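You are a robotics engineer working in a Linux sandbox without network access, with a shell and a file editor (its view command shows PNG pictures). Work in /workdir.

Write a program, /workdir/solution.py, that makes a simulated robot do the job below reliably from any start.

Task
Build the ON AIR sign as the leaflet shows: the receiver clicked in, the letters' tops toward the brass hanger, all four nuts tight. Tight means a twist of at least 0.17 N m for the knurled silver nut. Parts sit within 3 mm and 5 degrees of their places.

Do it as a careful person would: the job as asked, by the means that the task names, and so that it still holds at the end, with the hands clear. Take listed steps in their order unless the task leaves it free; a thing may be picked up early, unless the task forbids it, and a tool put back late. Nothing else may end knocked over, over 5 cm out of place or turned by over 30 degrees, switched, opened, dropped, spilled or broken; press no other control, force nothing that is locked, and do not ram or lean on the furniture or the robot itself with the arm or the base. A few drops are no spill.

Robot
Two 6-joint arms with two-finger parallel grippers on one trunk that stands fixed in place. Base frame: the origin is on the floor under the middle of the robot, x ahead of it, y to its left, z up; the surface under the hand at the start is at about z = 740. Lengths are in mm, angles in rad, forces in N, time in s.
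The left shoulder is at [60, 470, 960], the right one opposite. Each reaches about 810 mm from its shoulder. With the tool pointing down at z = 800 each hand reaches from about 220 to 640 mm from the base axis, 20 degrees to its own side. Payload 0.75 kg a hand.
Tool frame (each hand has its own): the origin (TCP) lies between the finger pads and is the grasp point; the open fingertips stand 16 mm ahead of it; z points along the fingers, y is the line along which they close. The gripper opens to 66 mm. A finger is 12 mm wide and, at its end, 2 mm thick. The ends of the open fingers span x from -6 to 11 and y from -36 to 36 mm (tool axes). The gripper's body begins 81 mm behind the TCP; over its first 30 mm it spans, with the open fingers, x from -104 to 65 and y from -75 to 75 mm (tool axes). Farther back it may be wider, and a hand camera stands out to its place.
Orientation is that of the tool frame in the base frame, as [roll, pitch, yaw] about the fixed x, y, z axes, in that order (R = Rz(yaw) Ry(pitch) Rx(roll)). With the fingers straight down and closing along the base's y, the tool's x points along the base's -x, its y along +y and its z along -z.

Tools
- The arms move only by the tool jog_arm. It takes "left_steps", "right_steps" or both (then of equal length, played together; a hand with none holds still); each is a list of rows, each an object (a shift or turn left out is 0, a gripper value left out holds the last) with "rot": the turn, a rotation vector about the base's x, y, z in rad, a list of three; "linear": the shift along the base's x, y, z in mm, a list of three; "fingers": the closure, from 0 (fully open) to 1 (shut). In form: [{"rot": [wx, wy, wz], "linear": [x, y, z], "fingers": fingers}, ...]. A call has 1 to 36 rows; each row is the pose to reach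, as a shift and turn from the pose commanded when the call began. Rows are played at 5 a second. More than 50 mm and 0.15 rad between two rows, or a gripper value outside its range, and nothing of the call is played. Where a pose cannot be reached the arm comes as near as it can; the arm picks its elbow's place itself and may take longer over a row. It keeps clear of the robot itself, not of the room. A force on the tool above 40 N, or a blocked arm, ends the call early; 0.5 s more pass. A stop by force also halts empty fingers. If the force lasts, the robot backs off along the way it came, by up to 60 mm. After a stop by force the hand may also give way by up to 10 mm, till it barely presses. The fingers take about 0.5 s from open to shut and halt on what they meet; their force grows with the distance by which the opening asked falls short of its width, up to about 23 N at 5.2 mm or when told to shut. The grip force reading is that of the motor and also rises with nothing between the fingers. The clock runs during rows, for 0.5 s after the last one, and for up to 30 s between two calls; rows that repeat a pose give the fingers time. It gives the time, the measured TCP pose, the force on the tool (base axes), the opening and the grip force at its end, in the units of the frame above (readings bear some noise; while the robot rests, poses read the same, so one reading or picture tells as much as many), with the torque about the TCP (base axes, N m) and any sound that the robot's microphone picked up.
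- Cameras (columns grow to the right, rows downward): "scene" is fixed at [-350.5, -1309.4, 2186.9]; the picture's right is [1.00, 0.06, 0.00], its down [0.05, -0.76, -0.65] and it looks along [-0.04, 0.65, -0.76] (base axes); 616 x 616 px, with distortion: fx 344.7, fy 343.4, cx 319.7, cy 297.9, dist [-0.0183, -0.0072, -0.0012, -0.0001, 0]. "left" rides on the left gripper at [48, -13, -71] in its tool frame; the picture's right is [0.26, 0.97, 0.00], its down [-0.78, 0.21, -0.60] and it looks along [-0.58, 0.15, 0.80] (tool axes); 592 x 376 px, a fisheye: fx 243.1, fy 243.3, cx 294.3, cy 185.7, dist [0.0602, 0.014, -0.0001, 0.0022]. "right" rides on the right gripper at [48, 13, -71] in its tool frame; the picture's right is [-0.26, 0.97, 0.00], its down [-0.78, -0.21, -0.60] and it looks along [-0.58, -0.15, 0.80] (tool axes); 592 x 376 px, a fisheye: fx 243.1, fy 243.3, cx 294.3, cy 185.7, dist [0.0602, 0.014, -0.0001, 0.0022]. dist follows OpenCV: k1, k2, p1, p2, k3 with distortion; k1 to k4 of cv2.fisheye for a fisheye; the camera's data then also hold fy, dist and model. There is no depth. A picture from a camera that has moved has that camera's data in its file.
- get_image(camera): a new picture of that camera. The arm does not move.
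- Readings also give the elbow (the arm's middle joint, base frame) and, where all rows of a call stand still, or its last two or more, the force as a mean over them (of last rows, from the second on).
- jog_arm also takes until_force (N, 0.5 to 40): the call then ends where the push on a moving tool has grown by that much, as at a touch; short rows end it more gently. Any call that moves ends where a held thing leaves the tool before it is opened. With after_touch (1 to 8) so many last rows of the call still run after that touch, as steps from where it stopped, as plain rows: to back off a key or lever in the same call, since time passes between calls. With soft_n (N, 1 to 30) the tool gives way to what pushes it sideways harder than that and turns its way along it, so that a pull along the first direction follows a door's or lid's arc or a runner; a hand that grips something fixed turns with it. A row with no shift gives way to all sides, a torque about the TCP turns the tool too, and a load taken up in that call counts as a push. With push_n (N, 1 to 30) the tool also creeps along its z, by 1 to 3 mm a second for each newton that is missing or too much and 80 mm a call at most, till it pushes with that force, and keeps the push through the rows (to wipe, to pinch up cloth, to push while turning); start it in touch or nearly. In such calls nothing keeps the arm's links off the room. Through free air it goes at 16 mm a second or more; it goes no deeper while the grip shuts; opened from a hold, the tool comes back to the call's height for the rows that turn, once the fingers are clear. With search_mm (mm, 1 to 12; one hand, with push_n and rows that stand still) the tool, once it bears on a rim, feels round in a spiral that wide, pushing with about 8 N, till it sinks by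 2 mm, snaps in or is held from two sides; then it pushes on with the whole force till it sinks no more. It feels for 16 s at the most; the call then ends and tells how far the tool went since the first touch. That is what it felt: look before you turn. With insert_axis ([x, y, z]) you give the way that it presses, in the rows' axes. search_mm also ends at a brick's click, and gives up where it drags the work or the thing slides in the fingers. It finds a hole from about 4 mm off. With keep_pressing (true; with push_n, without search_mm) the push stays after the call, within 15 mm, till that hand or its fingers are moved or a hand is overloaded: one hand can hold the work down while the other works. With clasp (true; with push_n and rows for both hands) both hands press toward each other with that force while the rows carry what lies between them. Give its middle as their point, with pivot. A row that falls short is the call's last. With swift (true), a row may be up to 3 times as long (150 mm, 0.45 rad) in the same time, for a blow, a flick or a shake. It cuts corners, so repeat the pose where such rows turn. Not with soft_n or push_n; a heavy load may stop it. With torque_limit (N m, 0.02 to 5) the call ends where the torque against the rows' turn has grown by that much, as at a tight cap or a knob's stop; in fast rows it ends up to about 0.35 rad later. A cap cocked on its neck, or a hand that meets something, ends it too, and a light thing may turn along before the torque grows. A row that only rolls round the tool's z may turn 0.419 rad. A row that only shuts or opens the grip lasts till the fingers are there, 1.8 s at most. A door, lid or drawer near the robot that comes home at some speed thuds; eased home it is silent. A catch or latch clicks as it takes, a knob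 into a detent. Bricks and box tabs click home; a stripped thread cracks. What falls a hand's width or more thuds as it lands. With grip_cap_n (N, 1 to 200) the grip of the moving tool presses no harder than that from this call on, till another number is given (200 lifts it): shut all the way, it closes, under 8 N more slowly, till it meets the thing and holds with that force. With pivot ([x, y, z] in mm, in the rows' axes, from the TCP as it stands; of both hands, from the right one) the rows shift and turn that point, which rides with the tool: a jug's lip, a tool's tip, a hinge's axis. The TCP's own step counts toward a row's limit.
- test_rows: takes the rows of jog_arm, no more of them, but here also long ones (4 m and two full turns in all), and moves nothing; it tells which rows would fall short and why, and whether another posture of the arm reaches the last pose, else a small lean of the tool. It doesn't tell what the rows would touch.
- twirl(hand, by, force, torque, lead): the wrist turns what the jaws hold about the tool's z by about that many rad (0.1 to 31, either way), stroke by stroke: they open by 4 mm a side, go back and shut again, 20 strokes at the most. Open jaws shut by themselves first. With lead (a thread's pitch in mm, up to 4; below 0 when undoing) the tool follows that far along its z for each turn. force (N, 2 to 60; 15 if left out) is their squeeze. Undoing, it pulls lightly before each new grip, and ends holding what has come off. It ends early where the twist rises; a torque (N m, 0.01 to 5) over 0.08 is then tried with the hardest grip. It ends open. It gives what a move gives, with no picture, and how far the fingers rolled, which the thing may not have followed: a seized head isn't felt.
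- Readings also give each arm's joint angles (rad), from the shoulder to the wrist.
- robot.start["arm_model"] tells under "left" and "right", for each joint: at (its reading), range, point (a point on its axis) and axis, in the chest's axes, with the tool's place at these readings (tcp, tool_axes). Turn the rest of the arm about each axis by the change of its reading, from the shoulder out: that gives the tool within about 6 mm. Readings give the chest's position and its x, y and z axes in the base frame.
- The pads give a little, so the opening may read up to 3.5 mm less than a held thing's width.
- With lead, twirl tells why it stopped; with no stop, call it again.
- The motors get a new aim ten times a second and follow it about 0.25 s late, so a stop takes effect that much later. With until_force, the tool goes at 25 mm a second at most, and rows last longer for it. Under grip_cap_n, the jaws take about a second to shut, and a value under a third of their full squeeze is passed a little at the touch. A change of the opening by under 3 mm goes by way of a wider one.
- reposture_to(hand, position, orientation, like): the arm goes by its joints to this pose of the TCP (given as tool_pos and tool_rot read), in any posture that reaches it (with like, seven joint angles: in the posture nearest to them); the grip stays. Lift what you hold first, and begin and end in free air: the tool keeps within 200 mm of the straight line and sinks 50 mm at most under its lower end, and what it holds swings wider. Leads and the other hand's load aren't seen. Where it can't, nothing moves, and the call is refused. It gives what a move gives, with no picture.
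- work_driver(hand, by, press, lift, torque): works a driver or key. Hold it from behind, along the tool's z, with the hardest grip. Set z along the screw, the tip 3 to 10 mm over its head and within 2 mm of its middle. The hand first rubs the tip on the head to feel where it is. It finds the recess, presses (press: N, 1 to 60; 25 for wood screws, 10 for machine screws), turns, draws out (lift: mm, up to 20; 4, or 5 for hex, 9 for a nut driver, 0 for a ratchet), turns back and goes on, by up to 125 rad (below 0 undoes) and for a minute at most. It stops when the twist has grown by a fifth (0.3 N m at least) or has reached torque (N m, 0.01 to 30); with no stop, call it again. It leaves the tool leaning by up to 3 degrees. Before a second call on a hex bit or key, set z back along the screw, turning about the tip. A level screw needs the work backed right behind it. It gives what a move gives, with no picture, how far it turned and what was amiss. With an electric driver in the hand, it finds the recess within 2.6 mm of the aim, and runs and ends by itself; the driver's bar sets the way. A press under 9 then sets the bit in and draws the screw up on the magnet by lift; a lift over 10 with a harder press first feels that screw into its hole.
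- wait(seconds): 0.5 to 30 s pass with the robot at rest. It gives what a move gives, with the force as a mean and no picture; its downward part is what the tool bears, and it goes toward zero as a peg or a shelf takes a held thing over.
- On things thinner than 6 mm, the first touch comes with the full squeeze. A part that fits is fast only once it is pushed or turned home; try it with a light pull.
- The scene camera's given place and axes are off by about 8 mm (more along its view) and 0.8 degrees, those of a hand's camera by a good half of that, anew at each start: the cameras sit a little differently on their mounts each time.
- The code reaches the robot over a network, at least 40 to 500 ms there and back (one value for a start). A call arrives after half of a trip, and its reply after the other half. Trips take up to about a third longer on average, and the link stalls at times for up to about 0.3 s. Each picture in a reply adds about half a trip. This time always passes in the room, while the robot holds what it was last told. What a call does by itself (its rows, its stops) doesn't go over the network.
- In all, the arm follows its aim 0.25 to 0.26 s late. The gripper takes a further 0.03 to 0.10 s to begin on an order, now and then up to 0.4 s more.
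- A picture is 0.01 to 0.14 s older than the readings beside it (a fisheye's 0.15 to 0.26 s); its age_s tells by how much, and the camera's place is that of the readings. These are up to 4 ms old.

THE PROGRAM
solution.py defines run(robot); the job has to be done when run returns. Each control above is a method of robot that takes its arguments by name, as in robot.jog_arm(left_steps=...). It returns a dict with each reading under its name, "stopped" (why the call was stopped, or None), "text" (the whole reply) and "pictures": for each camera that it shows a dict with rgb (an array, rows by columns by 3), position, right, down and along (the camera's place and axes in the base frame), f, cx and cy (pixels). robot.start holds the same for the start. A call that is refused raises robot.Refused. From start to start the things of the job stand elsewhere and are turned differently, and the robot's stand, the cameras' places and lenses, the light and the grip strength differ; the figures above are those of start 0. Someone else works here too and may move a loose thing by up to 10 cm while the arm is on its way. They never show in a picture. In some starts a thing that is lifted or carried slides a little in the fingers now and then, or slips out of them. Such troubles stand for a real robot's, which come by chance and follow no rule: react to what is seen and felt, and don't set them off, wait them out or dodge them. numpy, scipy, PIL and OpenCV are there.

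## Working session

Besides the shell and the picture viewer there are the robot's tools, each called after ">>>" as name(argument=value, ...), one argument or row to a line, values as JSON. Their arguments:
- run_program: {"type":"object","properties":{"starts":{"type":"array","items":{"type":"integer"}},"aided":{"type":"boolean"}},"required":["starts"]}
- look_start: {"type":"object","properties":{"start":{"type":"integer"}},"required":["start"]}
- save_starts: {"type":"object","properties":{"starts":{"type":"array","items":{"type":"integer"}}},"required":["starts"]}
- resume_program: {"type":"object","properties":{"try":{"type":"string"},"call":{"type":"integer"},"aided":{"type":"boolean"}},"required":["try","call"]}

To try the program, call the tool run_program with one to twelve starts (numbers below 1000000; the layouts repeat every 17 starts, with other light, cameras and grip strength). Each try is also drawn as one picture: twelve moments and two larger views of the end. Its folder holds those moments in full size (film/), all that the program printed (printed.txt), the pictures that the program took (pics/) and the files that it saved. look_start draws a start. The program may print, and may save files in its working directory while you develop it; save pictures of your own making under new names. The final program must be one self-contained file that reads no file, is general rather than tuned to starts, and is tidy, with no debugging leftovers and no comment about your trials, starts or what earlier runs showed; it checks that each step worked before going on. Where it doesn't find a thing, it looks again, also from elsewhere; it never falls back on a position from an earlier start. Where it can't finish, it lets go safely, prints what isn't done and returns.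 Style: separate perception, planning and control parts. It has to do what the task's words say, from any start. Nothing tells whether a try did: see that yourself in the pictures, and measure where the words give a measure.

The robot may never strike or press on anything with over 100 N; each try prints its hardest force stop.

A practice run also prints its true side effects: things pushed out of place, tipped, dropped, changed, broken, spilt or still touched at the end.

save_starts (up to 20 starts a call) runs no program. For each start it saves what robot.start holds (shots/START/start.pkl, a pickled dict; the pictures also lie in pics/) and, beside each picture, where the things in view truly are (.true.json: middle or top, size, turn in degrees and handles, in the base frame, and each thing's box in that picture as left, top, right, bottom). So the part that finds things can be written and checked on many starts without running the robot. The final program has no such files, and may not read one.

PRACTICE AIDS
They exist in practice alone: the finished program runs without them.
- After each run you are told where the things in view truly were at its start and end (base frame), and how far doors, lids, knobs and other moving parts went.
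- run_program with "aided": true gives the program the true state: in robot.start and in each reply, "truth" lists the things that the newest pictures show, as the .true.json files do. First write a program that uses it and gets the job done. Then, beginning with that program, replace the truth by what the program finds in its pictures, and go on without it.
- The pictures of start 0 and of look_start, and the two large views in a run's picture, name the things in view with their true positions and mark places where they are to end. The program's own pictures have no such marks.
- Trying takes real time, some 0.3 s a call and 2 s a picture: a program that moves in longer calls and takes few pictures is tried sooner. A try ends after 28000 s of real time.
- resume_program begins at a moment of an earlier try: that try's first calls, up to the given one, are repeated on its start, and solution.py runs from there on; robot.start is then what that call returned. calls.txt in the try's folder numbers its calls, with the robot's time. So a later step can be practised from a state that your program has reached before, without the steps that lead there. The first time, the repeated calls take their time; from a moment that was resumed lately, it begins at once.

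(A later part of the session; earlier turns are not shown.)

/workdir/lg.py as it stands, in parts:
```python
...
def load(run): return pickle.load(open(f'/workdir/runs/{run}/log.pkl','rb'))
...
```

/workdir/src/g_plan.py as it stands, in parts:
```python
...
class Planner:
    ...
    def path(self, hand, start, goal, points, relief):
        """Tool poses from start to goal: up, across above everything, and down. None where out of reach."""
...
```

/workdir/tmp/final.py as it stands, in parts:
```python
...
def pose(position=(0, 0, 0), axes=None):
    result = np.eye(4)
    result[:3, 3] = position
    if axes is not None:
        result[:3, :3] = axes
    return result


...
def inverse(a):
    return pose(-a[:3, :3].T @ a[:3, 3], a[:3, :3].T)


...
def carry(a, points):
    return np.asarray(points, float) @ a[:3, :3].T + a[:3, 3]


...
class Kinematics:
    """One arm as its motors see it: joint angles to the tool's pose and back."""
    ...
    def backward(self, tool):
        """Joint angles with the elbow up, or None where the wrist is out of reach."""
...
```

View /workdir/m1.png

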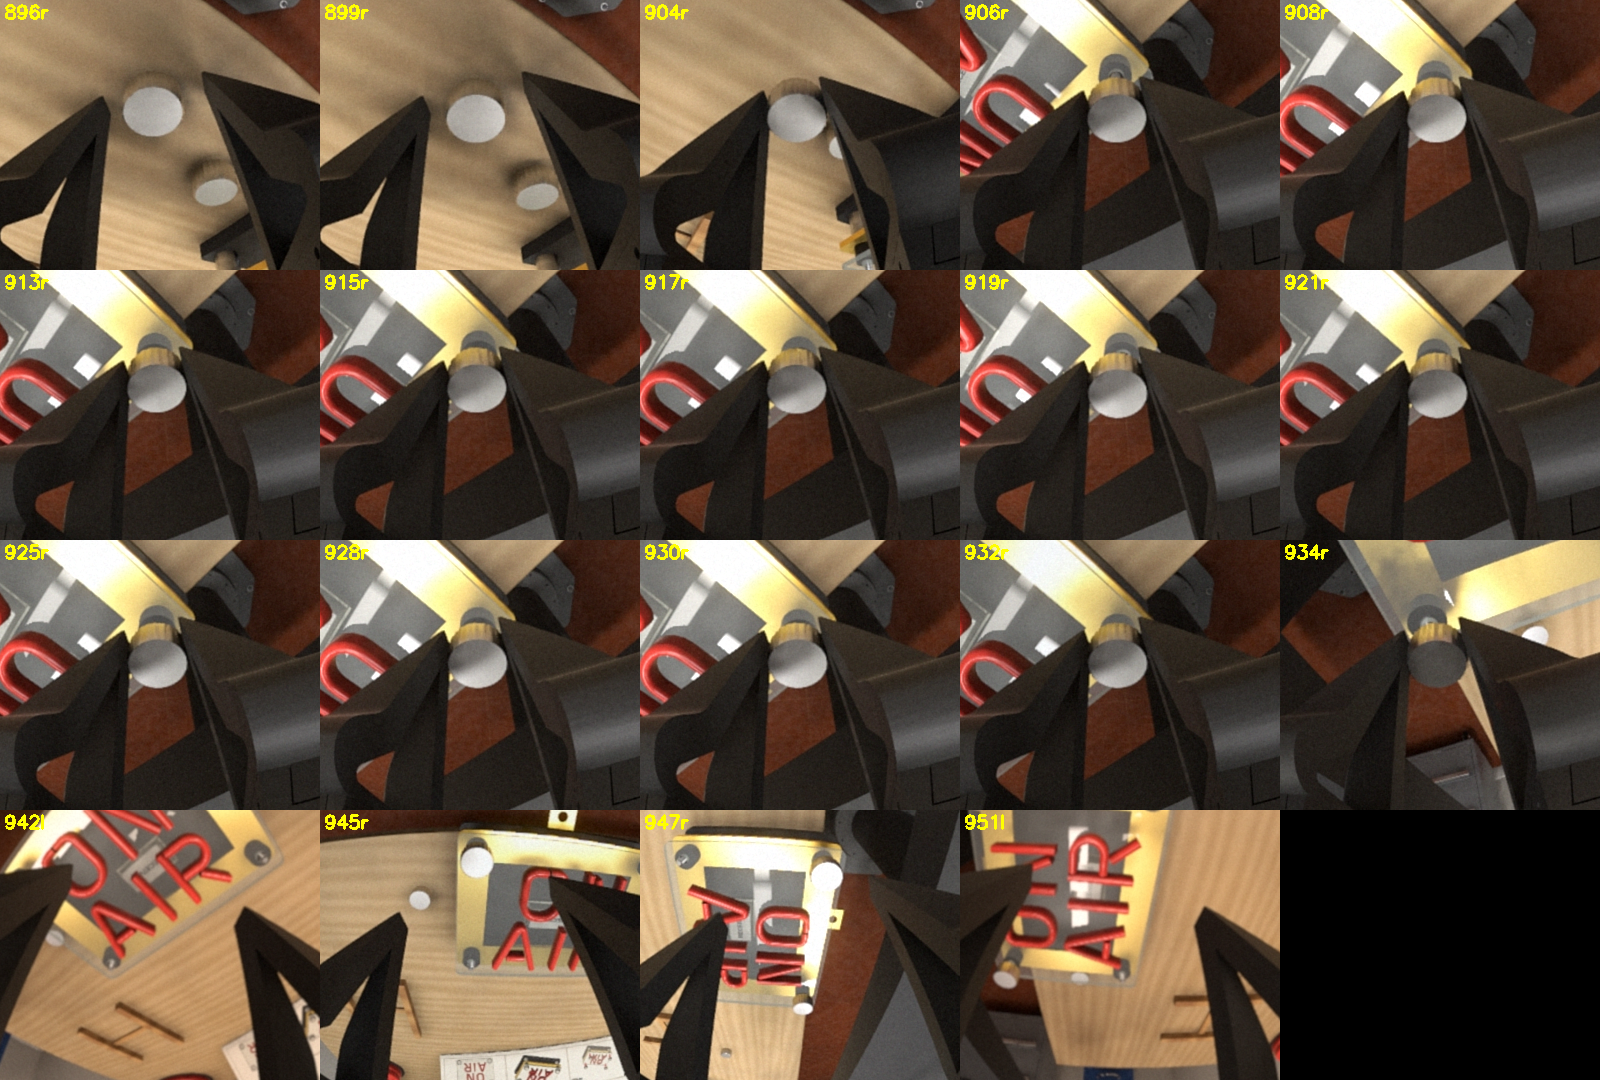

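```bash
cd /workdir; cat src/f_scene.py; cat src/b_kit.py
```

```text
# =====================================================================================
# Perception: the sign as built so far, and what the hands hold
# =====================================================================================

@dataclass
class Scene:
    """What lies where, and how far the sign has got. Its parts are (kind, stud) pairs; the stud may be None."""
    parts: list = field(default_factory=list)
    panels: dict = field(default_factory=dict)
    rests: dict = field(default_factory=dict)
    bare: np.ndarray = None
    edge: float = None
    fitted: set = field(default_factory=set)
    fastened: set = field(default_factory=set)
    nut_turns: dict = field(default_factory=dict)
    # Spots to look at again right away, spots that a panel used to cover, and spots where a grasp came to nothing.
    unsure: list = field(default_factory=list)
    uncovered: list = field(default_factory=list)
    misses: list = field(default_factory=list)
    # The (hand, tool pose) pairs at which something went wrong.
    mishaps: list = field(default_factory=list)

    def has(self, kind, stud=None):
        return (kind, stud) in self.fitted

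    def misses_at(self, xy):
        return sum(norm(xy - spot) < 12 for spot in self.misses)

    def stack_height(self, stud):
        return max([0.0] + [SEAT[kind] for kind, at in self.fitted if at in (stud, None) and kind != "receiver"])

    def things(self):
        return self.parts + list(self.panels.values())

    def loose(self, kind):
        return [part for part in self.parts if part.kind == kind and self.misses_at(part.xy) < 3]

    def add(self, thing):
        if thing.kind in PANELS:
            self.panels[thing.kind] = thing
        else:
            self.parts.append(thing)

    def remove(self, thing):
        self.parts = [part for part in self.parts if part is not thing]
        self.panels.pop(thing.kind, None)

    def doubt(self, xy):
        self.unsure.append(xy)
        self.misses.append(xy)


def lies_over(panel, xy, margin):
    return bool(np.all(np.abs(carry(inverse(panel), np.r_[xy, panel[2, 3]])[:2]) < np.add(PANEL, margin)))


def open_parts(scene, views, calibration):
    """The small parts in these views that are neither on the board nor under a panel."""
    covers = [(calibration.board(), 4)] + [(panel.pose, -2) for panel in scene.panels.values()]
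    return [part for part in spot_small_parts(views, calibration)
            if part.weight > 0.15 and not any(lies_over(cover, part.xy, margin) for cover, margin in covers)]


def update_parts(scene, views, calibration):
    """Strikes off the parts that these views show to be gone, and adds the new ones."""
    def gone(part):
        face = carry(part.pose, edge_circle(np.zeros(3), 6.5, ANY, 12)[:, :3])
        looks = [shows_table(view, calibration.camera(view), face) for view in views
                 if norm(calibration.camera(view)[:3, 3] - part.pose[:3, 3]) < 330]
        return any(len(bare) > 8 and bare.mean() > 0.9 for bare in looks)

    found = open_parts(scene, views, calibration)
    kept = [old for old in scene.parts if all(norm(old.xy - new.xy) > 17 for new in found) and not gone(old)]
    scene.parts = found + kept
    trace("parts", *["%s(%d,%d)%.1f" % (part.kind, *part.xy, part.weight) for part in scene.parts])


def add_newcomers(scene, view, calibration, xy):
    """Adds the parts that have come to lie near a spot. Tells whether there are any."""
    new = [part for part in open_parts(scene, [view], calibration)
           if norm(part.xy - xy) < 80 and all(norm(part.xy - old.xy) > 17 for old in scene.parts)]
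    scene.parts += new
    trace("newcomers", *["%s(%d,%d)%.1f" % (part.kind, *part.xy, part.weight) for part in new])
    return bool(new)


def near_edge(wood, points):
    """Where the table begins, seen from the robot."""
    solid = np.lib.stride_tricks.sliding_window_view(wood[np.abs(points[:, 0, 1]) < 350], 5, axis=1).all(axis=2)
    return float(np.median(points[0, solid.argmax(axis=1), 0]))


def map_bare_table(scene, views, calibration):
    """Marks where there is table with nothing on it but the board or small parts."""
    likeness, points = mosaic(views, calibration, "table", TABLE, GRID)
    bare = np.nan_to_num(likeness) > 0.55
    if scene.edge is None:
        scene.edge = near_edge(bare, points)
    bare |= np.all(np.abs(carry(inverse(calibration.board()), points)[..., :2]) < np.add(PANEL, (12, 28)), axis=2)
    for part in scene.parts:
        bare |= norm(points[..., :2] - part.xy, axis=2) < RADIUS[part.kind] + 14
    bare = cv2.morphologyEx(bare.astype(np.uint8), cv2.MORPH_CLOSE, np.ones((4, 4), np.uint8))
    bare = (bare > 0) & (points[..., 0] > scene.edge)
    scene.bare = bare if scene.bare is None else bare | scene.bare


def take_stock(scene, views, calibration):
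    """Brings the scene up to date with these views."""
    for kind in PANELS:
        if kind not in scene.panels and not scene.has(kind):
            panel = spot_panel(views, calibration, kind)
            if panel is not None:
                scene.add(panel)
        if kind in scene.panels and scene.bare is None:
            rest = spot_rest(views, calibration, scene.panels[kind])
            if rest is not None:
                scene.rests[kind] = rest
    update_parts(scene, views, calibration)
    map_bare_table(scene, views, calibration)


def seat_pose(kind, stud=None):
    """A part's place on the board."""
    xy = SOCKET_AT if kind == "receiver" else (0, 0) if stud is None else STUDS[stud]
    return level_pose(xy, SEAT[kind])


def sign_outline(eye, scene, load=None):
    """The board with what is on it, less what is hidden. `load` is a held thing with its pose in the board's axes."""
    things = [Thing(kind, seat_pose(kind, stud)) for kind, stud in scene.fitted if kind != "receiver"]
    things += [] if load is None else [load]
    edges = [board_outline(eye, scene.has("receiver"))]
    for stud, xy in enumerate(STUDS):
        if not scene.has("nut", stud):
            edges.append(stud_outline(eye, xy, scene.stack_height(stud)))
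        if scene.has("short", stud):
            edges.append(foot_outline(eye, np.r_[xy, SEAT["frame"]], "short"))
    if scene.has("frame"):
        edges.append(lifted(fitted_frame_outline(eye - SEAT["frame"] * UP), SEAT["frame"]))
    edges = np.vstack(edges)
    for thing in things:
        edges = edges[~hides(thing.kind, thing.pose, eye, edges[:, :3])]
    if scene.has("plate"):
        letters = lifted(plate_outline(eye - SEAT["plate"] * UP)[::3], SEAT["plate"])
        if load is not None:
            letters = letters[~hides(load.kind, load.pose, eye, letters[:, :3])]
        edges = np.vstack([edges, letters])
    return edges


def track_board(view, calibration, scene, load=None):
    """The board as this view shows it, which also refines the calibration; None if it isn't near its place."""
    camera, guess = calibration.camera(view), calibration.board()
    over = load and Thing(load.kind, inverse(guess) @ calibration.tool(view.hand, view.q) @ load.pose)
    outline = functools.partial(sign_outline, scene=scene, load=over)
    doubt = 2 * calibration.board_doubt(view) + spread(1.5, 0.1, 0.001, 0.015)
    play = 1.3 if scene.has("frame") else 0.8

    def better(fit, start):
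        other = fit_outline([(view, camera, outline)], start, doubt, (5, 3, 2, 2), play)
        return other if fit is None or other.agreeing > 1.1 * fit.agreeing and other.share > fit.share else fit

    fit = better(None, guess)
    for span, turn in ((8, 0.06), (22, 0.2)):
        if fit.share < 0.72:
            fit = better(fit, slide_outline(view, camera, outline, guess, span, np.linspace(-turn, turn, 7)))
    for axis, shift in itertools.product((0, 1), (-4.5, 4.5)):
        if fit.share < 0.72:
            fit = better(fit, guess @ pose(shift * np.eye(3)[axis]))
    change = step_between(guess, fit.pose)
    trace("board", view.hand, fit.shown, fit.share, change[:3], np.degrees(change[3:]))
    if fit.share < (0.5 if norm(change[:2]) < 4 else 0.62) or fit.agreeing < 25:
        return guess if fit.shown < 40 else None
    seen = inverse(camera) @ fit.pose
    calibration.loosen_board(0.3 + max(0.0, norm(change[:2]) - 1), 0.003 + abs(change[5]))
    calibration.learn(view, fit)
    return calibration.camera(view) @ seen


def find_board_again(views, calibration, scene):
    """Looks for the board, by the topmost panel on it, all round its last place. Tells whether it was found."""
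    last = calibration.board()
    kind, height = next((entry for entry in (("plate", SEAT["plate"] + LETTER_AXIS), ("frame", SEAT["frame"]))
                         if scene.has(entry[0])), ("board", 0.0))
    for spot in spot_flat_things(views, calibration, kind, last[2, 3] + height, 2, around(last[:2, 3], 260)):
        yaw = yaw_of(last) + wrapped(yaw_of(spot) - yaw_of(last), np.pi)
        calibration.set_board(level_pose(spot[:2, 3], 0, yaw), 6, 0.05)
        if sum(track_board(view, calibration, scene) is not None for view in views) > len(views) / 2:
            return True
    calibration.set_board(last, 6, 0.05)
    return False


def hangs_on(view, mount, scene, held, seat):
    """Whether this view shows the board hanging on the held receiver, with that right in its socket."""
    outline = functools.partial(sign_outline, scene=scene, load=Thing("receiver", seat))
    return fit_outline([(view, mount, outline)], held @ inverse(seat), spread(1, 1, 0.02, 0.02), (5, 3, 2, 2)).share > 0.45


def refit_part(view, camera, part, span):
    """A small part near where it was last seen, or None."""
    if part.kind in ROUND:
        outlines, turns = [OUTLINES[part.kind], functools.partial(held_round_outline, kind=part.kind)], (0.0,)
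    else:
        outlines, turns = [OUTLINES[part.kind]], np.linspace(-0.15, 0.15, 5)
    for outline, least in zip(outlines, (0.55, 0.7)):
        start = slide_outline(view, camera, outline, part.pose, span, turns)
        fit = fit_outline([(view, camera, outline)], start, spread(4, 0.7, 0.01, 0.1), (5, 3, 2))
        trace("part", part.kind, fit.shown, fit.share, step_between(part.pose, fit.pose)[:3])
        if fit.share > least and fit.agreeing >= 15:
            return level_pose(fit.pose[:2, 3], part.pose[2, 3], yaw_of(part.pose if part.kind in ROUND else fit.pose))
    return None


def gripped(thing, tool, grip):
    """A thing's pose in the tool's axes, once the closing fingers have centred it and squared it up."""
    held, planned = inverse(tool) @ thing.pose, inverse(grip)
    if thing.kind not in ROUND:
        held = pose(axes=rot_z(-rotvec(held[:3, :3] @ planned[:3, :3].T)[2])) @ held
    held[1, 3] = planned[1, 3]
    return held


def has_slid(kind, held, grip):
    """Whether a held thing has moved so far in the fingers that it had better be taken anew."""
    change = step_between(inverse(grip), held)
    shift, tilt = (3.5, 0.07) if kind == "nut" else (8.0, 0.2)
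    return norm(change[:2]) > shift or norm(change[3:5]) > tilt


def measure_held(view, mount, kind, guess):
    """A held thing's pose in the tool's axes, or None where it isn't seen there."""
    outline = functools.partial(held_round_outline, kind=kind) if kind in ROUND else OUTLINES[kind]
    shots = [(view, mount, outline)]
    if kind in PANELS:
        fit = fit_outline(shots, guess, spread(3, 3, 0.05, 0.03), (12, 8, 5, 3, 2, 2))
    else:
        fit = fit_outline(shots, guess, spread(2, 1.5, 0.08, 0.03), (8, 5, 3, 2))
        if norm(step_between(guess, fit.pose)[3:5]) < 0.04:
            fit = fit_outline(shots, guess, spread(2, 0.7, 0.0005, 0.03), (8, 5, 3, 2))
    if fit.share < 0.7:
        for tip in ((0, 0), (0.15, 0), (-0.15, 0), (0, 0.15), (0, -0.15)):
            start = slide_outline(view, mount, outline, guess @ pose(axes=rot([*tip, 0])), 8)
            other = fit_outline(shots, start, spread(4, 4, 0.12, 0.08), (10, 6, 4, 2, 2))
            fit = other if other.agreeing > 1.15 * fit.agreeing else fit
    trace("held", kind, fit.shown, fit.share, fit.pose[:3, 3], step_between(guess, fit.pose)[:3], np.degrees(step_between(guess, fit.pose)[3:]))
    return fit.pose if fit.share > 0.5 else None


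# =====================================================================================
# The kit. A thing's own frame has its origin in the middle of its top face; the board's
# +y points to the hanger, the plate's +y to the tops of the letters.
# =====================================================================================

TABLE = 740.0
# The robot's stand: no table lies nearer than its front, and the arms don't go under its top.
STAND_FRONT, STAND_TOP = 178.0, 826.0
PANEL = (100.0, 75.0)
HANGER = (14.0, 12.0), (0.0, 87.0)
WINDOW = (72.0, 47.0)
SHEET = 5.0
STUDS = np.array([[84.0, 59.0], [-84.0, 59.0], [-84.0, -59.0], [84.0, -59.0]])
STUD_RADIUS, STUD_HEIGHT = 3.0, 55.0
SOCKET_AT, SOCKET_OUTER, SOCKET_INNER, SOCKET_HEIGHT = (0.0, -18.0), (25.6, 15.6), (22.8, 12.8), 6.0
RECEIVER = (22.0, 12.0)
HEIGHT = {"board": 14.0, "receiver": 17.0, "long": 25.0, "short": 14.0, "nut": 14.0, "frame": SHEET, "plate": SHEET}
RADIUS = {"long": 9.5, "short": 9.3, "nut": 12.5, "receiver": 25.0}
FACE_RADIUS = {"long": 9.55, "short": 9.3, "nut": 11.6}
BORE = {"long": 3.4, "short": 3.4, "frame": 3.5}
ROUND, PANELS = ("long", "short", "nut"), ("frame", "plate")
NAMES = {"board": "back board", "receiver": "receiver", "long": "long silver spacer", "frame": "gold frame",
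         "short": "short black spacer", "plate": "lettered plate", "nut": "knurled nut"}
# The height of each part's top face over the board's, once it is in its place.
SEAT = {"receiver": 17.0, "long": 25.0, "frame": 30.0, "short": 44.0, "plate": 49.0, "nut": 63.0}
# How far each part goes down from meeting the studs' tips, or the socket's rim, to its place.
ENTRY = {kind: (SOCKET_HEIGHT if kind == "receiver" else STUD_HEIGHT) - SEAT[kind] + HEIGHT[kind] for kind in SEAT}

# The wooden H that the frame or the plate comes on: its bars' half sizes and middles.
REST_BARS = [((7, 80), (55, 0)), ((7, 80), (-55, 0)), ((55, 7), (0, 0))]
REST_HEIGHT = 14.0

LETTER_RADIUS, LETTER_AXIS, LETTER_FOOT = 2.85, 10.0, 1.7
LETTER_STROKES = [(-42.9, 22.9, -42.9, 42.0), (-10.9, 22.9, -10.9, 42.0), (-35.3, 50.0, -17.3, 50.0),
                  (11.0, 4.9, 11.0, 53.0), (43.1, 4.9, 43.1, 53.0), (18.6, 48.9, 35.6, 8.8),
                  (-59.6, -51.8, -44.2, -7.4), (-22.1, -52.4, -37.3, -8.1), (-48.3, -38.8, -31.3, -38.8),
                  (0.0, -52.1, 0.0, -5.1), (24.0, -52.1, 24.0, -5.1), (28.8, -7.9, 41.8, -7.9),
                  (28.8, -30.0, 41.8, -29.6), (40.3, -36.6, 53.1, -51.9)]
LETTER_BOWS = [(-26.9, 24.7, 16.6, 200, 340), (42.0, -18.9, 10.7, -80, 80)]

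# The fingers in tool axes, as (x, distance outward from half the opening, z).
FINGERTIP = 16.35
FINGER_HULLS = [
    [(-1.1, 0, 16.3), (9, 0, 16.3), (-0.5, 2, 16.3), (9, 2, 16.3), (-26.5, 7.3, -54), (20, 5.8, -40),
     (20, 27, -40), (-20, 27, -50), (20, 7.6, -58), (-24, 7.8, -59)],
    [(19, 5.8, -38), (19, 27, -38), (25, 6.5, -45), (25, 28, -45), (28.5, 7, -53), (28.5, 29, -53),
     (26, 8, -61), (26, 30, -61), (10, 7, -55), (10, 28, -55)],
    [(-26, 7.3, -55), (23, 7.5, -58), (23, 31, -58), (-26, 30, -55), (-20, 8, -70), (23, 8, -72),
     (23, 32, -72), (-20, 30, -70)]]
BODY_BOX, CAMERA_BOX = ((-104, -75, -111), (65, 75, -81)), ((28, -36, -85), (66, 36, -62))
OPEN = 66.0


def mouths(kind):
    """The points on a part's underside at which it meets the studs or the socket."""
    places = STUDS if kind in PANELS else np.zeros((1, 2))
    return np.c_[places, np.full(len(places), -HEIGHT[kind])]


def letter_spine(pitch):
    """Points along the middle of the letters, and the direction of the stroke at each."""
    points, along = [], []
    for stroke in LETTER_STROKES:
        a, b = np.array(stroke[:2]), np.array(stroke[2:])
        count = int(norm(b - a) / pitch)
        points.append(a + (np.arange(count)[:, None] + 0.5) / count * (b - a))
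        along.append(np.tile((b - a) / norm(b - a), (count, 1)))
    for x, y, radius, first, last in LETTER_BOWS:
        angle = np.radians(np.linspace(first, last, int(35 / pitch)))
        points.append(np.c_[x + radius * np.cos(angle), y + radius * np.sin(angle)])
        along.append(np.c_[-np.sin(angle), np.cos(angle)])
    return np.vstack(points), np.vstack(along)
```

```bash
cd /workdir; awk 'NR>=835 && NR<884' runs/025_start628/calls.txt | awk '{printf "%s:%s:%s ", $1,$2,substr($4,1,1)} END{print ""}' | fold -w 220; python - <<'E'
import cv2,numpy as np
d='runs/025_start628/pics/'
a=[cv2.resize(cv2.imread(d+f'{n}_right.png')[60:260,190:420],None,fx=3,fy=3,interpolation=cv2.INTER_CUBIC) for n in (932,934)]
b=[cv2.resize(cv2.imread(d+'945_right.png')[50:250,190:420],None,fx=3,fy=3,interpolation=cv2.INTER_CUBIC),cv2.resize(cv2.imread(d+'951_left.png')[130:330,130:360],None,fx=3,fy=3,interpolation=cv2.INTER_CUBIC)]
cv2.imwrite('m1.png',np.vstack([np.hstack(a),np.hstack(b)]))
E
for s in 612 614 615 616 618 619 620 623 625 626 627; do echo "== $s"; cat runs/025_start$s/printed.txt; done; cat build.sh; ls src *.py
```

```text
835:1382.2:j 836:1382.3:g 837:1383.9:j 838:1385.5:j 839:1385.5:g 840:1387.2:j 841:1388.7:j 842:1390.1:j 843:1392.9:j 844:1393.0:g 845:1398.4:j 846:1398.5:g 847:1400.2:j 848:1400.2:g 849:1401.8:j 850:1403.4:j 851:1405.0:j
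 852:1405.1:g 853:1406.7:j 854:1406.8:g 855:1409.2:j 856:1409.2:g 857:1410.9:j 858:1410.9:g 859:1412.4:j 860:1412.5:g 861:1414.1:j 862:1415.7:j 863:1417.2:j 864:1417.3:g 865:1419.0:j 866:1420.5:j 867:1420.6:g 868:1422.3:
j 869:1422.3:g 870:1424.6:j 871:1424.6:g 872:1431.7:j 873:1431.8:g 874:1438.4:j 875:1439.8:j 876:1441.1:j 877:1442.7:j 878:1449.3:j 879:1451.5:j 880:1455.7:j 881:1455.8:g 882:1460.1:j 883:1463.9:j 
== 612
The sign is built.
== 614
Setback: the long silver spacer was no longer in its place
The sign is built.
== 615
Setback: the knurled nut was no longer in its place
The sign is built.
== 616
The sign is built.
== 618
Setback: the short black spacer was no longer in its place
The sign is built.
== 619
The sign is built.
== 620
Setback: the right arm stopped in row 9 (right hand): the held thing left the tool
The sign is built.
== 623
The sign is built.
== 625
Setback: the left arm stopped in row 12 (left hand): the held thing left the tool
The sign is built.
== 626
The sign is built.
== 627
Setback: the short black spacer has slid in the fingers
The sign is built.
#!/bin/bash
# ./build.sh ["RUN:CALL RUN:CALL .." [extra.py]] -> dev build with recorder (optionally with snapshots for resume_program, keyed by time)
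cd /workdir; cat src/[a-z]_*.py src/dev.py > solution.py
if [ -n "$1" ]; then python - $1 <<'P'
import pickle,sys,zlib,base64,re
D={}
for a in sys.argv[1:]:
    run,call=a.split(':'); S=pickle.load(open(f'runs/{run}/snaps.pkl','rb'))
    t=[float(l.split()[-1]) for l in open(f'runs/{run}/trace.txt') if re.match(call+' (STEP|SETBACK)',l)][0]
    for k in (-1,0,1,2,3): D[round(t)+k]=S[int(call)]
open('solution.py','a').write('\nRESUME = %r\n'%base64.b64encode(zlib.compress(pickle.dumps(D,protocol=4))).decode())
P
fi
[ -n "$2" ] && cat $2 >> solution.py
python -c "import ast;ast.parse(open('solution.py').read())"; true
an2.py
ba2.py
ba3.py
ba4.py
board.py
board2.py
cal.py
data.py
dv.py
edge.py
explib.py
final.py
fing.py
frame.py
jm.py
kin.py
lay.py
lg.py
mont.py
solution.py
sub.py
t1.py
t10.py
t11.py
t12.py
t13.py
t14.py
t15.py
t16.py
t17.py
t18.py
t19.py
t2.py
t20.py
t21.py
t22.py
t23.py
t24.py
t25.py
t26.py
t27.py
t28.py
t29.py
t3.py
t30.py
t31.py
t32.py
t33.py
t34.py
t35.py
t36.py
t37.py
t38.py
t39.py
t4.py
t40.py
t41.py
t42.py
t43.py
t44.py
t45.py
t46.py
t47.py
t48.py
t49.py
t5.py
t50.py
t51.py
t52.py
t53.py
t54.py
t55.py
t56.py
t57.py
t58.py
t6.py
t60.py
t61.py
t62.py
t63.py
t64.py
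t7.py
t70.py
t71.py
t72.py
t73.py
t8.py
t9.py
tb.py
toy.py
tt.py
view.py
x1.py
x10.py
x2.py
x3.py
x4.py
x5.py
x6.py
x7.py
x8.py
x9.py

src:
a_geometry.py
b_kit.py
c_edges.py
d_calib.py
dev.py
e_find.py
f_scene.py
g_plan.py
h_control.py
i_handling.py
j_job.py
```

View /workdir/m1.png

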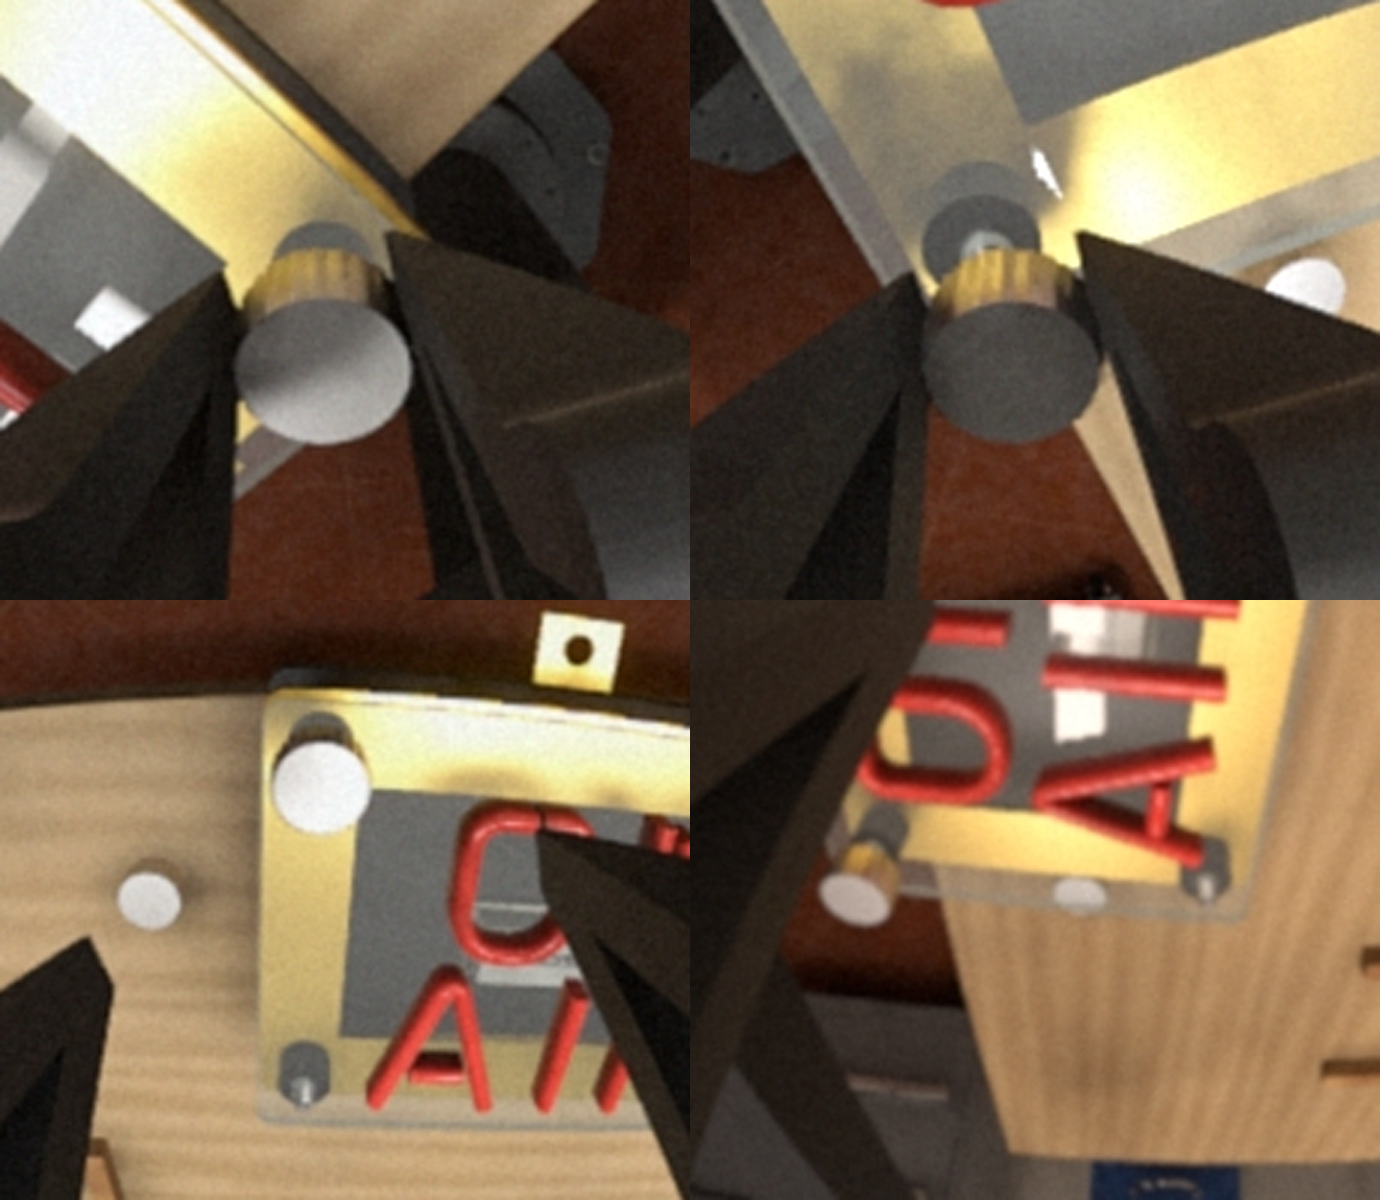

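```bash
cd /workdir; cat dv.py; cat src/dev.py; cat src/a_geometry.py | sed -n '1,400p' | grep -n "class Kinematics" -A 95
```

```text
import pickle,json,glob,sys,time
for f in sorted(glob.glob('/workdir/src/[a-z]_*.py')): exec(compile(open(f).read(),f,'exec'))
np.set_printoptions(precision=2,suppress=True,linewidth=220)
def trace(*a): pass
def grid(ims,out='tmp/a.png',cols=2,scale=1,rot=False):
    ims=[cv2.resize(np.ascontiguousarray(np.clip(i[::-1,::-1] if rot else i,0,255).astype(np.uint8)),None,fx=scale,fy=scale,interpolation=cv2.INTER_CUBIC) for i in ims]
    ims=[np.dstack([i]*3) if i.ndim==2 else i for i in ims]
    h=max(i.shape[0] for i in ims); w=max(i.shape[1] for i in ims)
    M=np.zeros(((len(ims)+cols-1)//cols*h,cols*w,3),np.uint8)
    for k,i in enumerate(ims):
        M[k//cols*h:k//cols*h+i.shape[0],k%cols*w:k%cols*w+i.shape[1]]=i
        cv2.putText(M,str(k),(k%cols*w+3,k//cols*h+14),0,0.5,(255,255,0),1)
    cv2.imwrite(out,M[:,:,::-1])
def mkview(h,r,p): return View(h,np.array(r[h+'_joint angles'])[[0,1,3,4,5,6]],r[h+'_finger_gap'],Lens(p),cv2.GaussianBlur(p['rgb'].astype(np.float32),(0,0),.7))
def nominal(st,h):
    p=st['pictures'][h]; return inverse(pose(st[h+'_tool_pos'],Rotation.from_euler('xyz',st[h+'_tool_rot']).as_matrix()))@pose(p['position'],np.c_[p['right'],p['down'],p['along']])
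def loadviews(run):
    st,log=pickle.load(open(f'runs/{run}/log.pkl','rb')); last=st; V=[]
    for i,(n,k,r) in enumerate(log):
        if 'left_tool_pos' in r: last=r
        if n=='get_image' and k['camera']!='scene': v=mkview(k['camera'],last,r['pictures'][k['camera']]); v.i=i; v.truth=r.get('truth'); V.append(v)
    return st,V
KIND={'studded back board':'board','gold frame':'frame','lettered clear plate':'plate','long silver spacer':'long','short black spacer':'short','white receiver':'receiver','knurled silver nut':'nut'}
def truth(s):
    s%=17; T=[]
    for h in ('scene','left','right'):
        for t in json.load(open(f'shots/{s}/pics/000_{h}.true.json'))['things']:
            if t['name'] in KIND and not any(u['name']==t['name'] and np.hypot(*np.subtract(u['centre'],t['centre'])[:2])<3 for u in T): T.append(t)
    T=[(KIND[t['name']],np.array(t['centre'],float),np.radians(t['yaw'])) for t in T]
    T+={2:[('long',np.array([560.,-166,752]),0)],12:[('short',np.array([429.,348,747]),0)],13:[('short',np.array([548.,-88,747]),0)]}.get(s,[])
    return [(k,c-(rot_z(y)@[0,12,0] if k=='board' else 0),y) for k,c,y in T]
def overlay(v,cam,items,scale=2,gamma=.8):
    im=cv2.resize((255*(v.image/255.)**gamma).astype(np.uint8),None,fx=scale,fy=scale,interpolation=cv2.INTER_CUBIC)
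    for outline,T in items:
        seen=inverse(cam)@T; E=outline(inverse(seen)[:3,3]); f=find_edges(v,seen,E,2)
        if f is None: continue
        uv=v.lens.project(carry(seen,f[0])); r=((f[1]-uv)*f[2]).sum(1)
        for u,w,e in zip(uv,f[3],r): cv2.circle(im,tuple(int(round(a)) for a in (u+.5)*scale-.5),1,(0,220,0) if w>0 and abs(e)<.8 else (255,0,255),-1)
    return im
_VC={}
def snap(run,call):
    """calibration, scene, load at the last snapshot at or before call; and a function giving prepared views by call number"""
    S=pickle.load(open(f'runs/{run}/snaps.pkl','rb')); d=S[max(k for k in S if k<=call)]
    t=lambda x: x and Thing(*x)
    C=Calibration(); vars(C).update(d['cal']); sc=Scene(); vars(sc).update(d['scene'])
    sc.parts=[t(p) for p in d['parts']]; sc.panels={k:t(p) for k,p in d['panels'].items()}
    if run not in _VC: _VC.clear(); _VC[run]={v.i+1:v for v in loadviews(run)[1]}
    def view(i):
        v=_VC[run][i]
        if v.blind is None: v.blind=v.lens.blind(C.mount[v.hand],v.gap); v.wood=table_colour(v,C.camera(v))
        return v
    return C,sc,{k:t(p) for k,p in d['load'].items()},view
def true_board(v):
    for t in v.truth or []:
        if 'board' in t['name']: y=np.radians(t['yaw']); return level_pose(np.array(t['centre'])-rot_z(y)@[0,12,0],754,y)


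class Recorder:
    def __init__(self, robot):
        self.robot, self.start, self.Refused, self.log = robot, robot.start, robot.Refused, []

    def __getattr__(self, name):
        def call(**k):
            try:
                r = getattr(self.robot, name)(**k)
            except self.Refused as e:
                self.log.append((name, k, {'refused': str(e)})); raise
            self.log.append((name, k, r)); return r
        return call


_run, _init = run, Builder.__init__
TRACE, SNAPS, RESUME = [], {}, None


def snapshot(b):
    import copy
    t = lambda x: x and (x.kind, x.pose, x.weight)
    s = b.scene
    return copy.deepcopy(dict(cal={k: v for k, v in vars(b.calibration).items() if k != 'kinematics'}, arms={k: v for k, v in vars(b.arms).items() if k in ('q', 'lag', 'axis', 'clicked', 'nominal_mount')},
        parts=[t(p) for p in s.parts], panels={k: t(p) for k, p in s.panels.items()}, load={k: t(p) for k, p in b.load.items()},
        held={k: p and (vars(p.grasp), p.source) for k, p in b.load.items()}, job=dict(sited=b.sited, searches=b.searches),
        scene={k: v for k, v in vars(s).items() if k not in ('parts', 'panels')}))


def restore(b, d):
    t = lambda x: x and Thing(*x)
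    vars(b.calibration).update(d['cal']); vars(b.arms).update(d['arms']); vars(b.scene).update(d['scene']); vars(b).update(d['job'])
    b.scene.parts = [t(p) for p in d['parts']]; b.scene.panels = {k: t(p) for k, p in d['panels'].items()}
    b.load = {k: p and Load(*p, grasp=Grasp(**d['held'][k][0]), source=d['held'][k][1]) for k, p in d['load'].items()}


def _dev_init(self, robot):
    globals()['BUILDER'] = self
    if RESUME:
        import pickle, base64, zlib
        fake = dict(position=[0, 0, 0], right=[1, 0, 0], down=[0, 1, 0], along=[0, 0, 1])
        robot.start = dict(robot.start, pictures={h: fake for h in HANDS})
    _init(self, robot)
    if RESUME: restore(self, pickle.loads(zlib.decompress(base64.b64decode(RESUME)))[round(float(robot.start['t']))])


Builder.__init__ = _dev_init


def run(robot):
    import pickle, traceback
    rec = Recorder(robot)
    globals()['REC'] = rec
    try:
        _run(rec)
    except Exception:
        trace('CRASH', traceback.format_exc()); raise
    finally:
        pickle.dump((rec.start, rec.log), open('log.pkl', 'wb')); pickle.dump(SNAPS, open('snaps.pkl', 'wb'))
        if TRACE: open('trace.txt', 'w').write('\n'.join(TRACE) + '\n')


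def trace(*a):
    np.set_printoptions(precision=2, suppress=True, linewidth=220)
    TRACE.append('%d ' % len(REC.log) + ' '.join('%.2f' % x if isinstance(x, float) else str(x) for x in a))
    if a[0] in ('STEP', 'FIT', 'SNAP', 'SETBACK', 'TAKE'): SNAPS[len(REC.log)] = snapshot(BUILDER)


def said(r):
    import re
    return ' | '.join(l for l in r['text'].split('\n') if not re.match('(left|right)[_ ]|chest|t: ', l))


def trace_jog(arms, hand, options, reply):
    if reply["stopped"] or options or "heard" in reply["text"]:
        trace("jog", hand, options, arms.tool(hand)[:3, 3], reply[hand + "_wrist_force"], arms.gap(hand), said(reply))


def trace_aim(b, hand, mouth, height, point, rounds):
    load, tool = b.load[hand], b.arms.tool(hand); M = mouths(load.kind)
    off = carry(tool @ load.pose, M) + height * b.arms.dip_line(hand, point) - carry(mouth, M)
    trace("aim", load.kind, rounds, "h %.1f" % height, (off @ tool[:3, :3] * [1, 1, -1]).ravel(), "yaw %.2f" % np.degrees(step_between(mouth, tool @ load.pose)[5]))



107:class Kinematics:
108-    """One arm as its motors see it: joint angles to the tool's pose and back."""
109-
110-    UPPER_ARM, FOREARM, HAND = np.array([60.0, 0.0, 300.0]), 300.0, 199.7
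111-    TOOL_AXES = np.array([[0.0, 0, 1], [0, 1, 0], [-1, 0, 0]])
112-    LOW = np.array([-3.0, -1.75, 0.45, -3.0, -1.75, -2.95])
113-    HIGH = np.array([3.0, 1.18, 3.0, 3.0, 2.12, 2.95])
114-
115-    def __init__(self, hand):
116-        self.sign = -1 if hand == "left" else 1
117-        self.shoulder = np.array([60.0, -470.0 * self.sign, 960.0])
118-
119-    def forward(self, q):
120-        axes = rot_z(self.sign * q[0]) @ rot_y(q[1])
121-        elbow = self.shoulder + axes @ self.UPPER_ARM
122-        axes = axes @ rot_y(q[2] - np.pi / 2)
123-        wrist = elbow + self.FOREARM * axes[:, 0]
124-        axes = axes @ rot_x(self.sign * q[3]) @ rot_y(q[4]) @ rot_x(self.sign * q[5])
125-        return pose(wrist + self.HAND * axes[:, 0], axes @ self.TOOL_AXES)
126-
127-    def backward(self, tool):
128-        """Joint angles with the elbow up, or None where the wrist is out of reach."""
129-        wrist = tool[:3, 3] - self.HAND * tool[:3, 2] - self.shoulder
130-        far, upper, fore = norm(wrist), norm(self.UPPER_ARM), self.FOREARM
131-        if not 50 < far < upper + fore:
132-            return None
133-        heading = np.arctan2(wrist[1], wrist[0])
134-        kink = np.arctan2(self.UPPER_ARM[0], self.UPPER_ARM[2])
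135-        rise = np.arcsin(wrist[2] / far) + np.arccos((upper**2 + far**2 - fore**2) / (2 * upper * far))
136-        shoulder = np.pi / 2 - kink - rise
137-        elbow = np.pi + kink - np.arccos((upper**2 + fore**2 - far**2) / (2 * upper * fore))
138-        rest = (rot_z(heading) @ rot_y(shoulder + elbow - np.pi / 2)).T @ tool[:3, :3] @ self.TOOL_AXES.T
139-        return np.array([self.sign * heading, shoulder, elbow,
140-                         self.sign * np.arctan2(rest[1, 0], -rest[2, 0]),
141-                         np.arccos(np.clip(rest[0, 0], -1, 1)),
142-                         self.sign * np.arctan2(rest[0, 1], rest[0, 2])])
143-
144-    def slopes(self, q, point):
145-        """How a point on the tool shifts, and the tool turns, with each joint."""
146-        here = self.forward(q)
147-        moved = [self.forward(q + 1e-5 * unit) for unit in np.eye(6)]
148-        return np.array([np.r_[carry(there, point) - carry(here, point), rotvec(there[:3, :3] @ here[:3, :3].T)]
149-                         for there in moved]).T / 1e-5
150-
151-    def roll_room(self, q):
152-        """How far the wrist can still turn clockwise, and anticlockwise, as seen from behind the tool."""
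153-        return self.HIGH[5] - self.sign * q[5], self.sign * q[5] - self.LOW[5]
154-
155-    def allows(self, q):
156-        return q is not None and bool(np.all(q > self.LOW) and np.all(q < self.HIGH)) \
157-            and q[4] > 0.18 and abs(q[3]) < 1.5
158-
159-
160-def tool_pose(position, yaw=0.0, lean=0.0):
161-    """Fingers down with the camera looking along `yaw`, then leaning that way by `lean`."""
162-    return pose(position, rot_z(yaw) @ rot_y(-lean) @ np.diag([-1.0, 1.0, -1.0]))
163-
164-
```

```bash
cd /workdir; cat > t80.py <<'E'
from dv import *
import re,os
run,a,b=sys.argv[1],int(sys.argv[2]),int(sys.argv[3])
d=f'runs/{run}/pics/'
def cam(f):
    j=json.load(open(f)); return j
fs=sorted((int(os.path.basename(f).split('_')[0]),f) for f in glob.glob(d+'*.json') if 'scene' not in f and 'true' not in f)
M={'left':pose([48,-13,-71],Rotation.from_matrix(np.c_[[0.26,0.97,0],[-0.78,0.21,-0.6],[-0.58,0.15,0.8]]).as_matrix()),'right':pose([48,13,-71],Rotation.from_matrix(np.c_[[-0.26,0.97,0],[-0.78,-0.21,-0.6],[-0.58,-0.15,0.8]]).as_matrix())}
for n,f in fs:
    if a<=n<=b:
        j=cam(f); h='left' if 'left' in f else 'right'
        T=pose(j['position'],Rotation.from_matrix(np.c_[j['right'],j['down'],j['along']]).as_matrix())@inverse(M[h])
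        q=Kinematics(h).backward(T)
        print(n,h,T[:3,3],carry(T,[0.2,0,13]),'z',T[:3,2],'q',np.round(q,3).tolist())
E
cat runs/025_start628/pics/934_right.json; python t80.py 025_start628 904 1030
```

```text
{"position": [293.7, -31.1, 897.9], "right": [0.8642, -0.5021, 0.0338], "down": [-0.4115, -0.6664, 0.6218], "along": [-0.2897, -0.5512, -0.7824], "f": 243.1, "cx": 294.3, "cy": 185.7, "fy": 243.3, "dist": [0.0602, 0.014, -0.0001, 0.0022], "model": "fisheye", "age_s": 0.242}904 right [ 299.97 -199.07  799.32] [ 299.5  -199.21  786.33] z [-0.03 -0.   -1.  ] q [0.836, 0.361, 2.036, 0.027, 0.762, 0.065]
906 right [270.68 -78.99 850.56] [270.79 -79.06 837.56] z [-0.  0. -1.] q [1.074, 0.455, 1.65, 0.006, 1.035, -1.469]
908 right [269.09 -77.71 833.29] [269.14 -77.69 820.29] z [-0.01  0.01 -1.  ] q [1.075, 0.484, 1.668, 0.015, 0.985, -1.477]
913 right [269.2  -78.16 830.65] [269.28 -78.27 817.65] z [-0.01  0.   -1.  ] q [1.077, 0.492, 1.664, 0.008, 0.989, -1.466]
915 right [270.05 -75.68 832.1 ] [270.16 -75.7  819.1 ] z [-0.    0.01 -1.  ] q [1.078, 0.493, 1.657, 0.008, 0.987, -1.465]
917 right [271.73 -76.72 828.97] [271.89 -76.87 815.97] z [ 0. -0. -1.] q [1.078, 0.502, 1.653, -0.002, 0.989, -1.46]
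919 right [273.83 -76.32 838.54] [274.1  -76.51 825.54] z [ 0.01 -0.01 -1.  ] q [1.078, 0.488, 1.64, -0.011, 1.014, -1.457]
921 right [270.82 -78.85 832.08] [271.28 -79.39 819.1 ] z [ 0.02 -0.03 -1.  ] q [1.092, 0.499, 1.647, -0.042, 1.015, -1.431]
925 right [270.44 -75.62 830.19] [270.79 -76.13 817.21] z [ 0.01 -0.03 -1.  ] q [1.093, 0.511, 1.633, -0.032, 1.019, -1.417]
928 right [271.48 -76.15 830.31] [271.84 -76.65 817.32] z [ 0.01 -0.03 -1.  ] q [1.09, 0.51, 1.633, -0.032, 1.018, -1.419]
930 right [272.68 -76.84 830.22] [273.04 -77.35 817.23] z [ 0.01 -0.03 -1.  ] q [1.087, 0.51, 1.634, -0.032, 1.017, -1.419]
932 right [273.53 -77.94 828.46] [273.93 -78.58 815.48] z [ 0.02 -0.04 -1.  ] q [1.088, 0.516, 1.631, -0.04, 1.023, -1.416]
934 right [269.35 -76.96 828.49] [269.56 -77.32 815.49] z [ 0.01 -0.04 -1.  ] q [1.095, 0.516, 1.631, -0.035, 1.027, 2.95]
942 left [325.41  31.84 913.4 ] [325.41  32.72 900.43] z [ 0.01  0.05 -1.  ] q [1.039, 0.632, 1.119, -0.034, 1.434, 0.012]
945 right [254.66 -83.84 916.98] [254.11 -83.73 903.99] z [-0.03  0.01 -1.  ] q [1.09, 0.327, 1.614, 0.031, 1.204, 0.865]
947 right [285.16 -99.27 915.47] [284.97 -99.32 902.47] z [-0.02  0.01 -1.  ] q [1.015, 0.331, 1.612, 0.023, 1.199, -0.817]
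951 left [366.68  52.79 913.64] [366.82  53.61 900.67] z [ 0.01  0.05 -1.  ] q [0.95, 0.648, 1.091, -0.034, 1.438, -0.821]
953 left [337.71  28.32 913.28] [337.61  28.95 900.29] z [ 0.01  0.05 -1.  ] q [1.021, 0.664, 1.062, -0.031, 1.45, 0.85]
955 left [338.95   5.16 861.69] [341.46   5.66 848.94] z [ 0.21  0.04 -0.98] q [1.105, 0.718, 1.157, -0.218, 1.215, 1.123]
957 left [339.91   2.05 845.39] [342.45   2.46 832.64] z [ 0.21  0.03 -0.98] q [1.106, 0.744, 1.165, -0.221, 1.173, 1.137]
959 left [338.96   3.4  822.14] [341.46   3.87 809.39] z [ 0.21  0.03 -0.98] q [1.106, 0.775, 1.19, -0.225, 1.124, 1.144]
968 left [374.4   28.12 847.09] [376.83  28.58 834.32] z [ 0.2   0.03 -0.98] q [1.023, 0.724, 1.194, -0.21, 1.153, 1.051]
971 right [ 326.69 -146.29  828.68] [ 326.2  -146.31  815.68] z [-0.03  0.01 -1.  ] q [0.87, 0.434, 1.776, 0.031, 0.943, 0.108]
973 right [ 325.69 -145.1   782.28] [ 325.18 -145.13  769.29] z [-0.03  0.01 -1.  ] q [0.873, 0.533, 1.795, 0.036, 0.826, 0.107]
975 right [ 325.07 -145.19  760.44] [ 324.55 -145.24  747.45] z [-0.03  0.01 -1.  ] q [0.874, 0.582, 1.799, 0.037, 0.773, 0.106]
977 right [ 326.45 -143.58  759.23] [ 325.93 -143.63  746.24] z [-0.03  0.01 -1.  ] q [0.874, 0.59, 1.789, 0.037, 0.775, 0.106]
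981 right [ 326.57 -143.84  799.5 ] [ 326.1  -143.87  786.51] z [-0.02  0.01 -1.  ] q [0.874, 0.498, 1.784, 0.031, 0.87, 0.115]
983 right [297.67 -60.45 849.79] [297.59 -60.69 836.79] z [-0.01 -0.   -1.  ] q [1.041, 0.549, 1.489, 0.01, 1.114, -0.983]
985 right [297.18 -59.77 841.67] [297.13 -59.98 828.67] z [-0.01 -0.   -1.  ] q [1.043, 0.561, 1.498, 0.009, 1.09, -0.967]
989 right [297.78 -57.48 840.88] [297.79 -57.6  827.88] z [-0.01  0.   -1.  ] q [1.045, 0.564, 1.496, 0.008, 1.08, -0.967]
994 right [ 323.23 -144.43  781.18] [ 322.59 -144.57  768.19] z [-0.04 -0.   -1.  ] q [0.877, 0.539, 1.789, 0.039, 0.839, 0.103]
1000 right [ 325.48 -143.97  797.19] [ 324.83 -144.17  784.21] z [-0.04 -0.01 -1.  ] q [0.875, 0.511, 1.771, 0.034, 0.89, 0.104]
1003 left [348.61  50.3  913.3 ] [348.58  51.16 900.33] z [ 0.01  0.05 -1.  ] q [0.982, 0.619, 1.142, -0.036, 1.422, 0.015]
1006 right [ 327.4  -145.93  829.31] [ 326.97 -145.92  816.32] z [-0.02  0.01 -1.  ] q [0.87, 0.432, 1.776, 0.03, 0.94, 0.11]
1008 right [ 324.18 -146.16  782.8 ] [ 323.64 -146.19  769.81] z [-0.03  0.01 -1.  ] q [0.873, 0.528, 1.803, 0.039, 0.825, 0.107]
1010 right [ 323.63 -144.2   758.99] [ 323.12 -144.29  746.  ] z [-0.03  0.   -1.  ] q [0.879, 0.586, 1.798, 0.035, 0.772, 0.106]
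1013 right [ 325.07 -143.14  797.68] [ 324.59 -143.18  784.69] z [-0.03  0.01 -1.  ] q [0.878, 0.501, 1.787, 0.032, 0.865, 0.111]
1015 right [297.25 -59.21 850.28] [297.27 -59.24 837.28] z [-0.01  0.01 -1.  ] q [1.042, 0.545, 1.495, 0.014, 1.102, -1.496]
1017 right [297.61 -58.52 842.05] [297.67 -58.5  829.05] z [-0.01  0.01 -1.  ] q [1.042, 0.557, 1.504, 0.014, 1.076, -1.5]
1021 right [299.46 -55.14 840.99] [299.61 -54.97 827.99] z [-0.    0.02 -1.  ] q [1.042, 0.562, 1.499, 0.014, 1.062, -1.487]
1025 right [299.51 -54.85 840.8 ] [299.68 -54.69 827.8 ] z [ 0.    0.02 -1.  ] q [1.043, 0.563, 1.498, 0.011, 1.062, -1.487]
1029 right [ 323.46 -144.24  781.48] [ 322.95 -144.33  768.48] z [-0.03  0.   -1.  ] q [0.879, 0.534, 1.796, 0.033, 0.827, 0.103]
```

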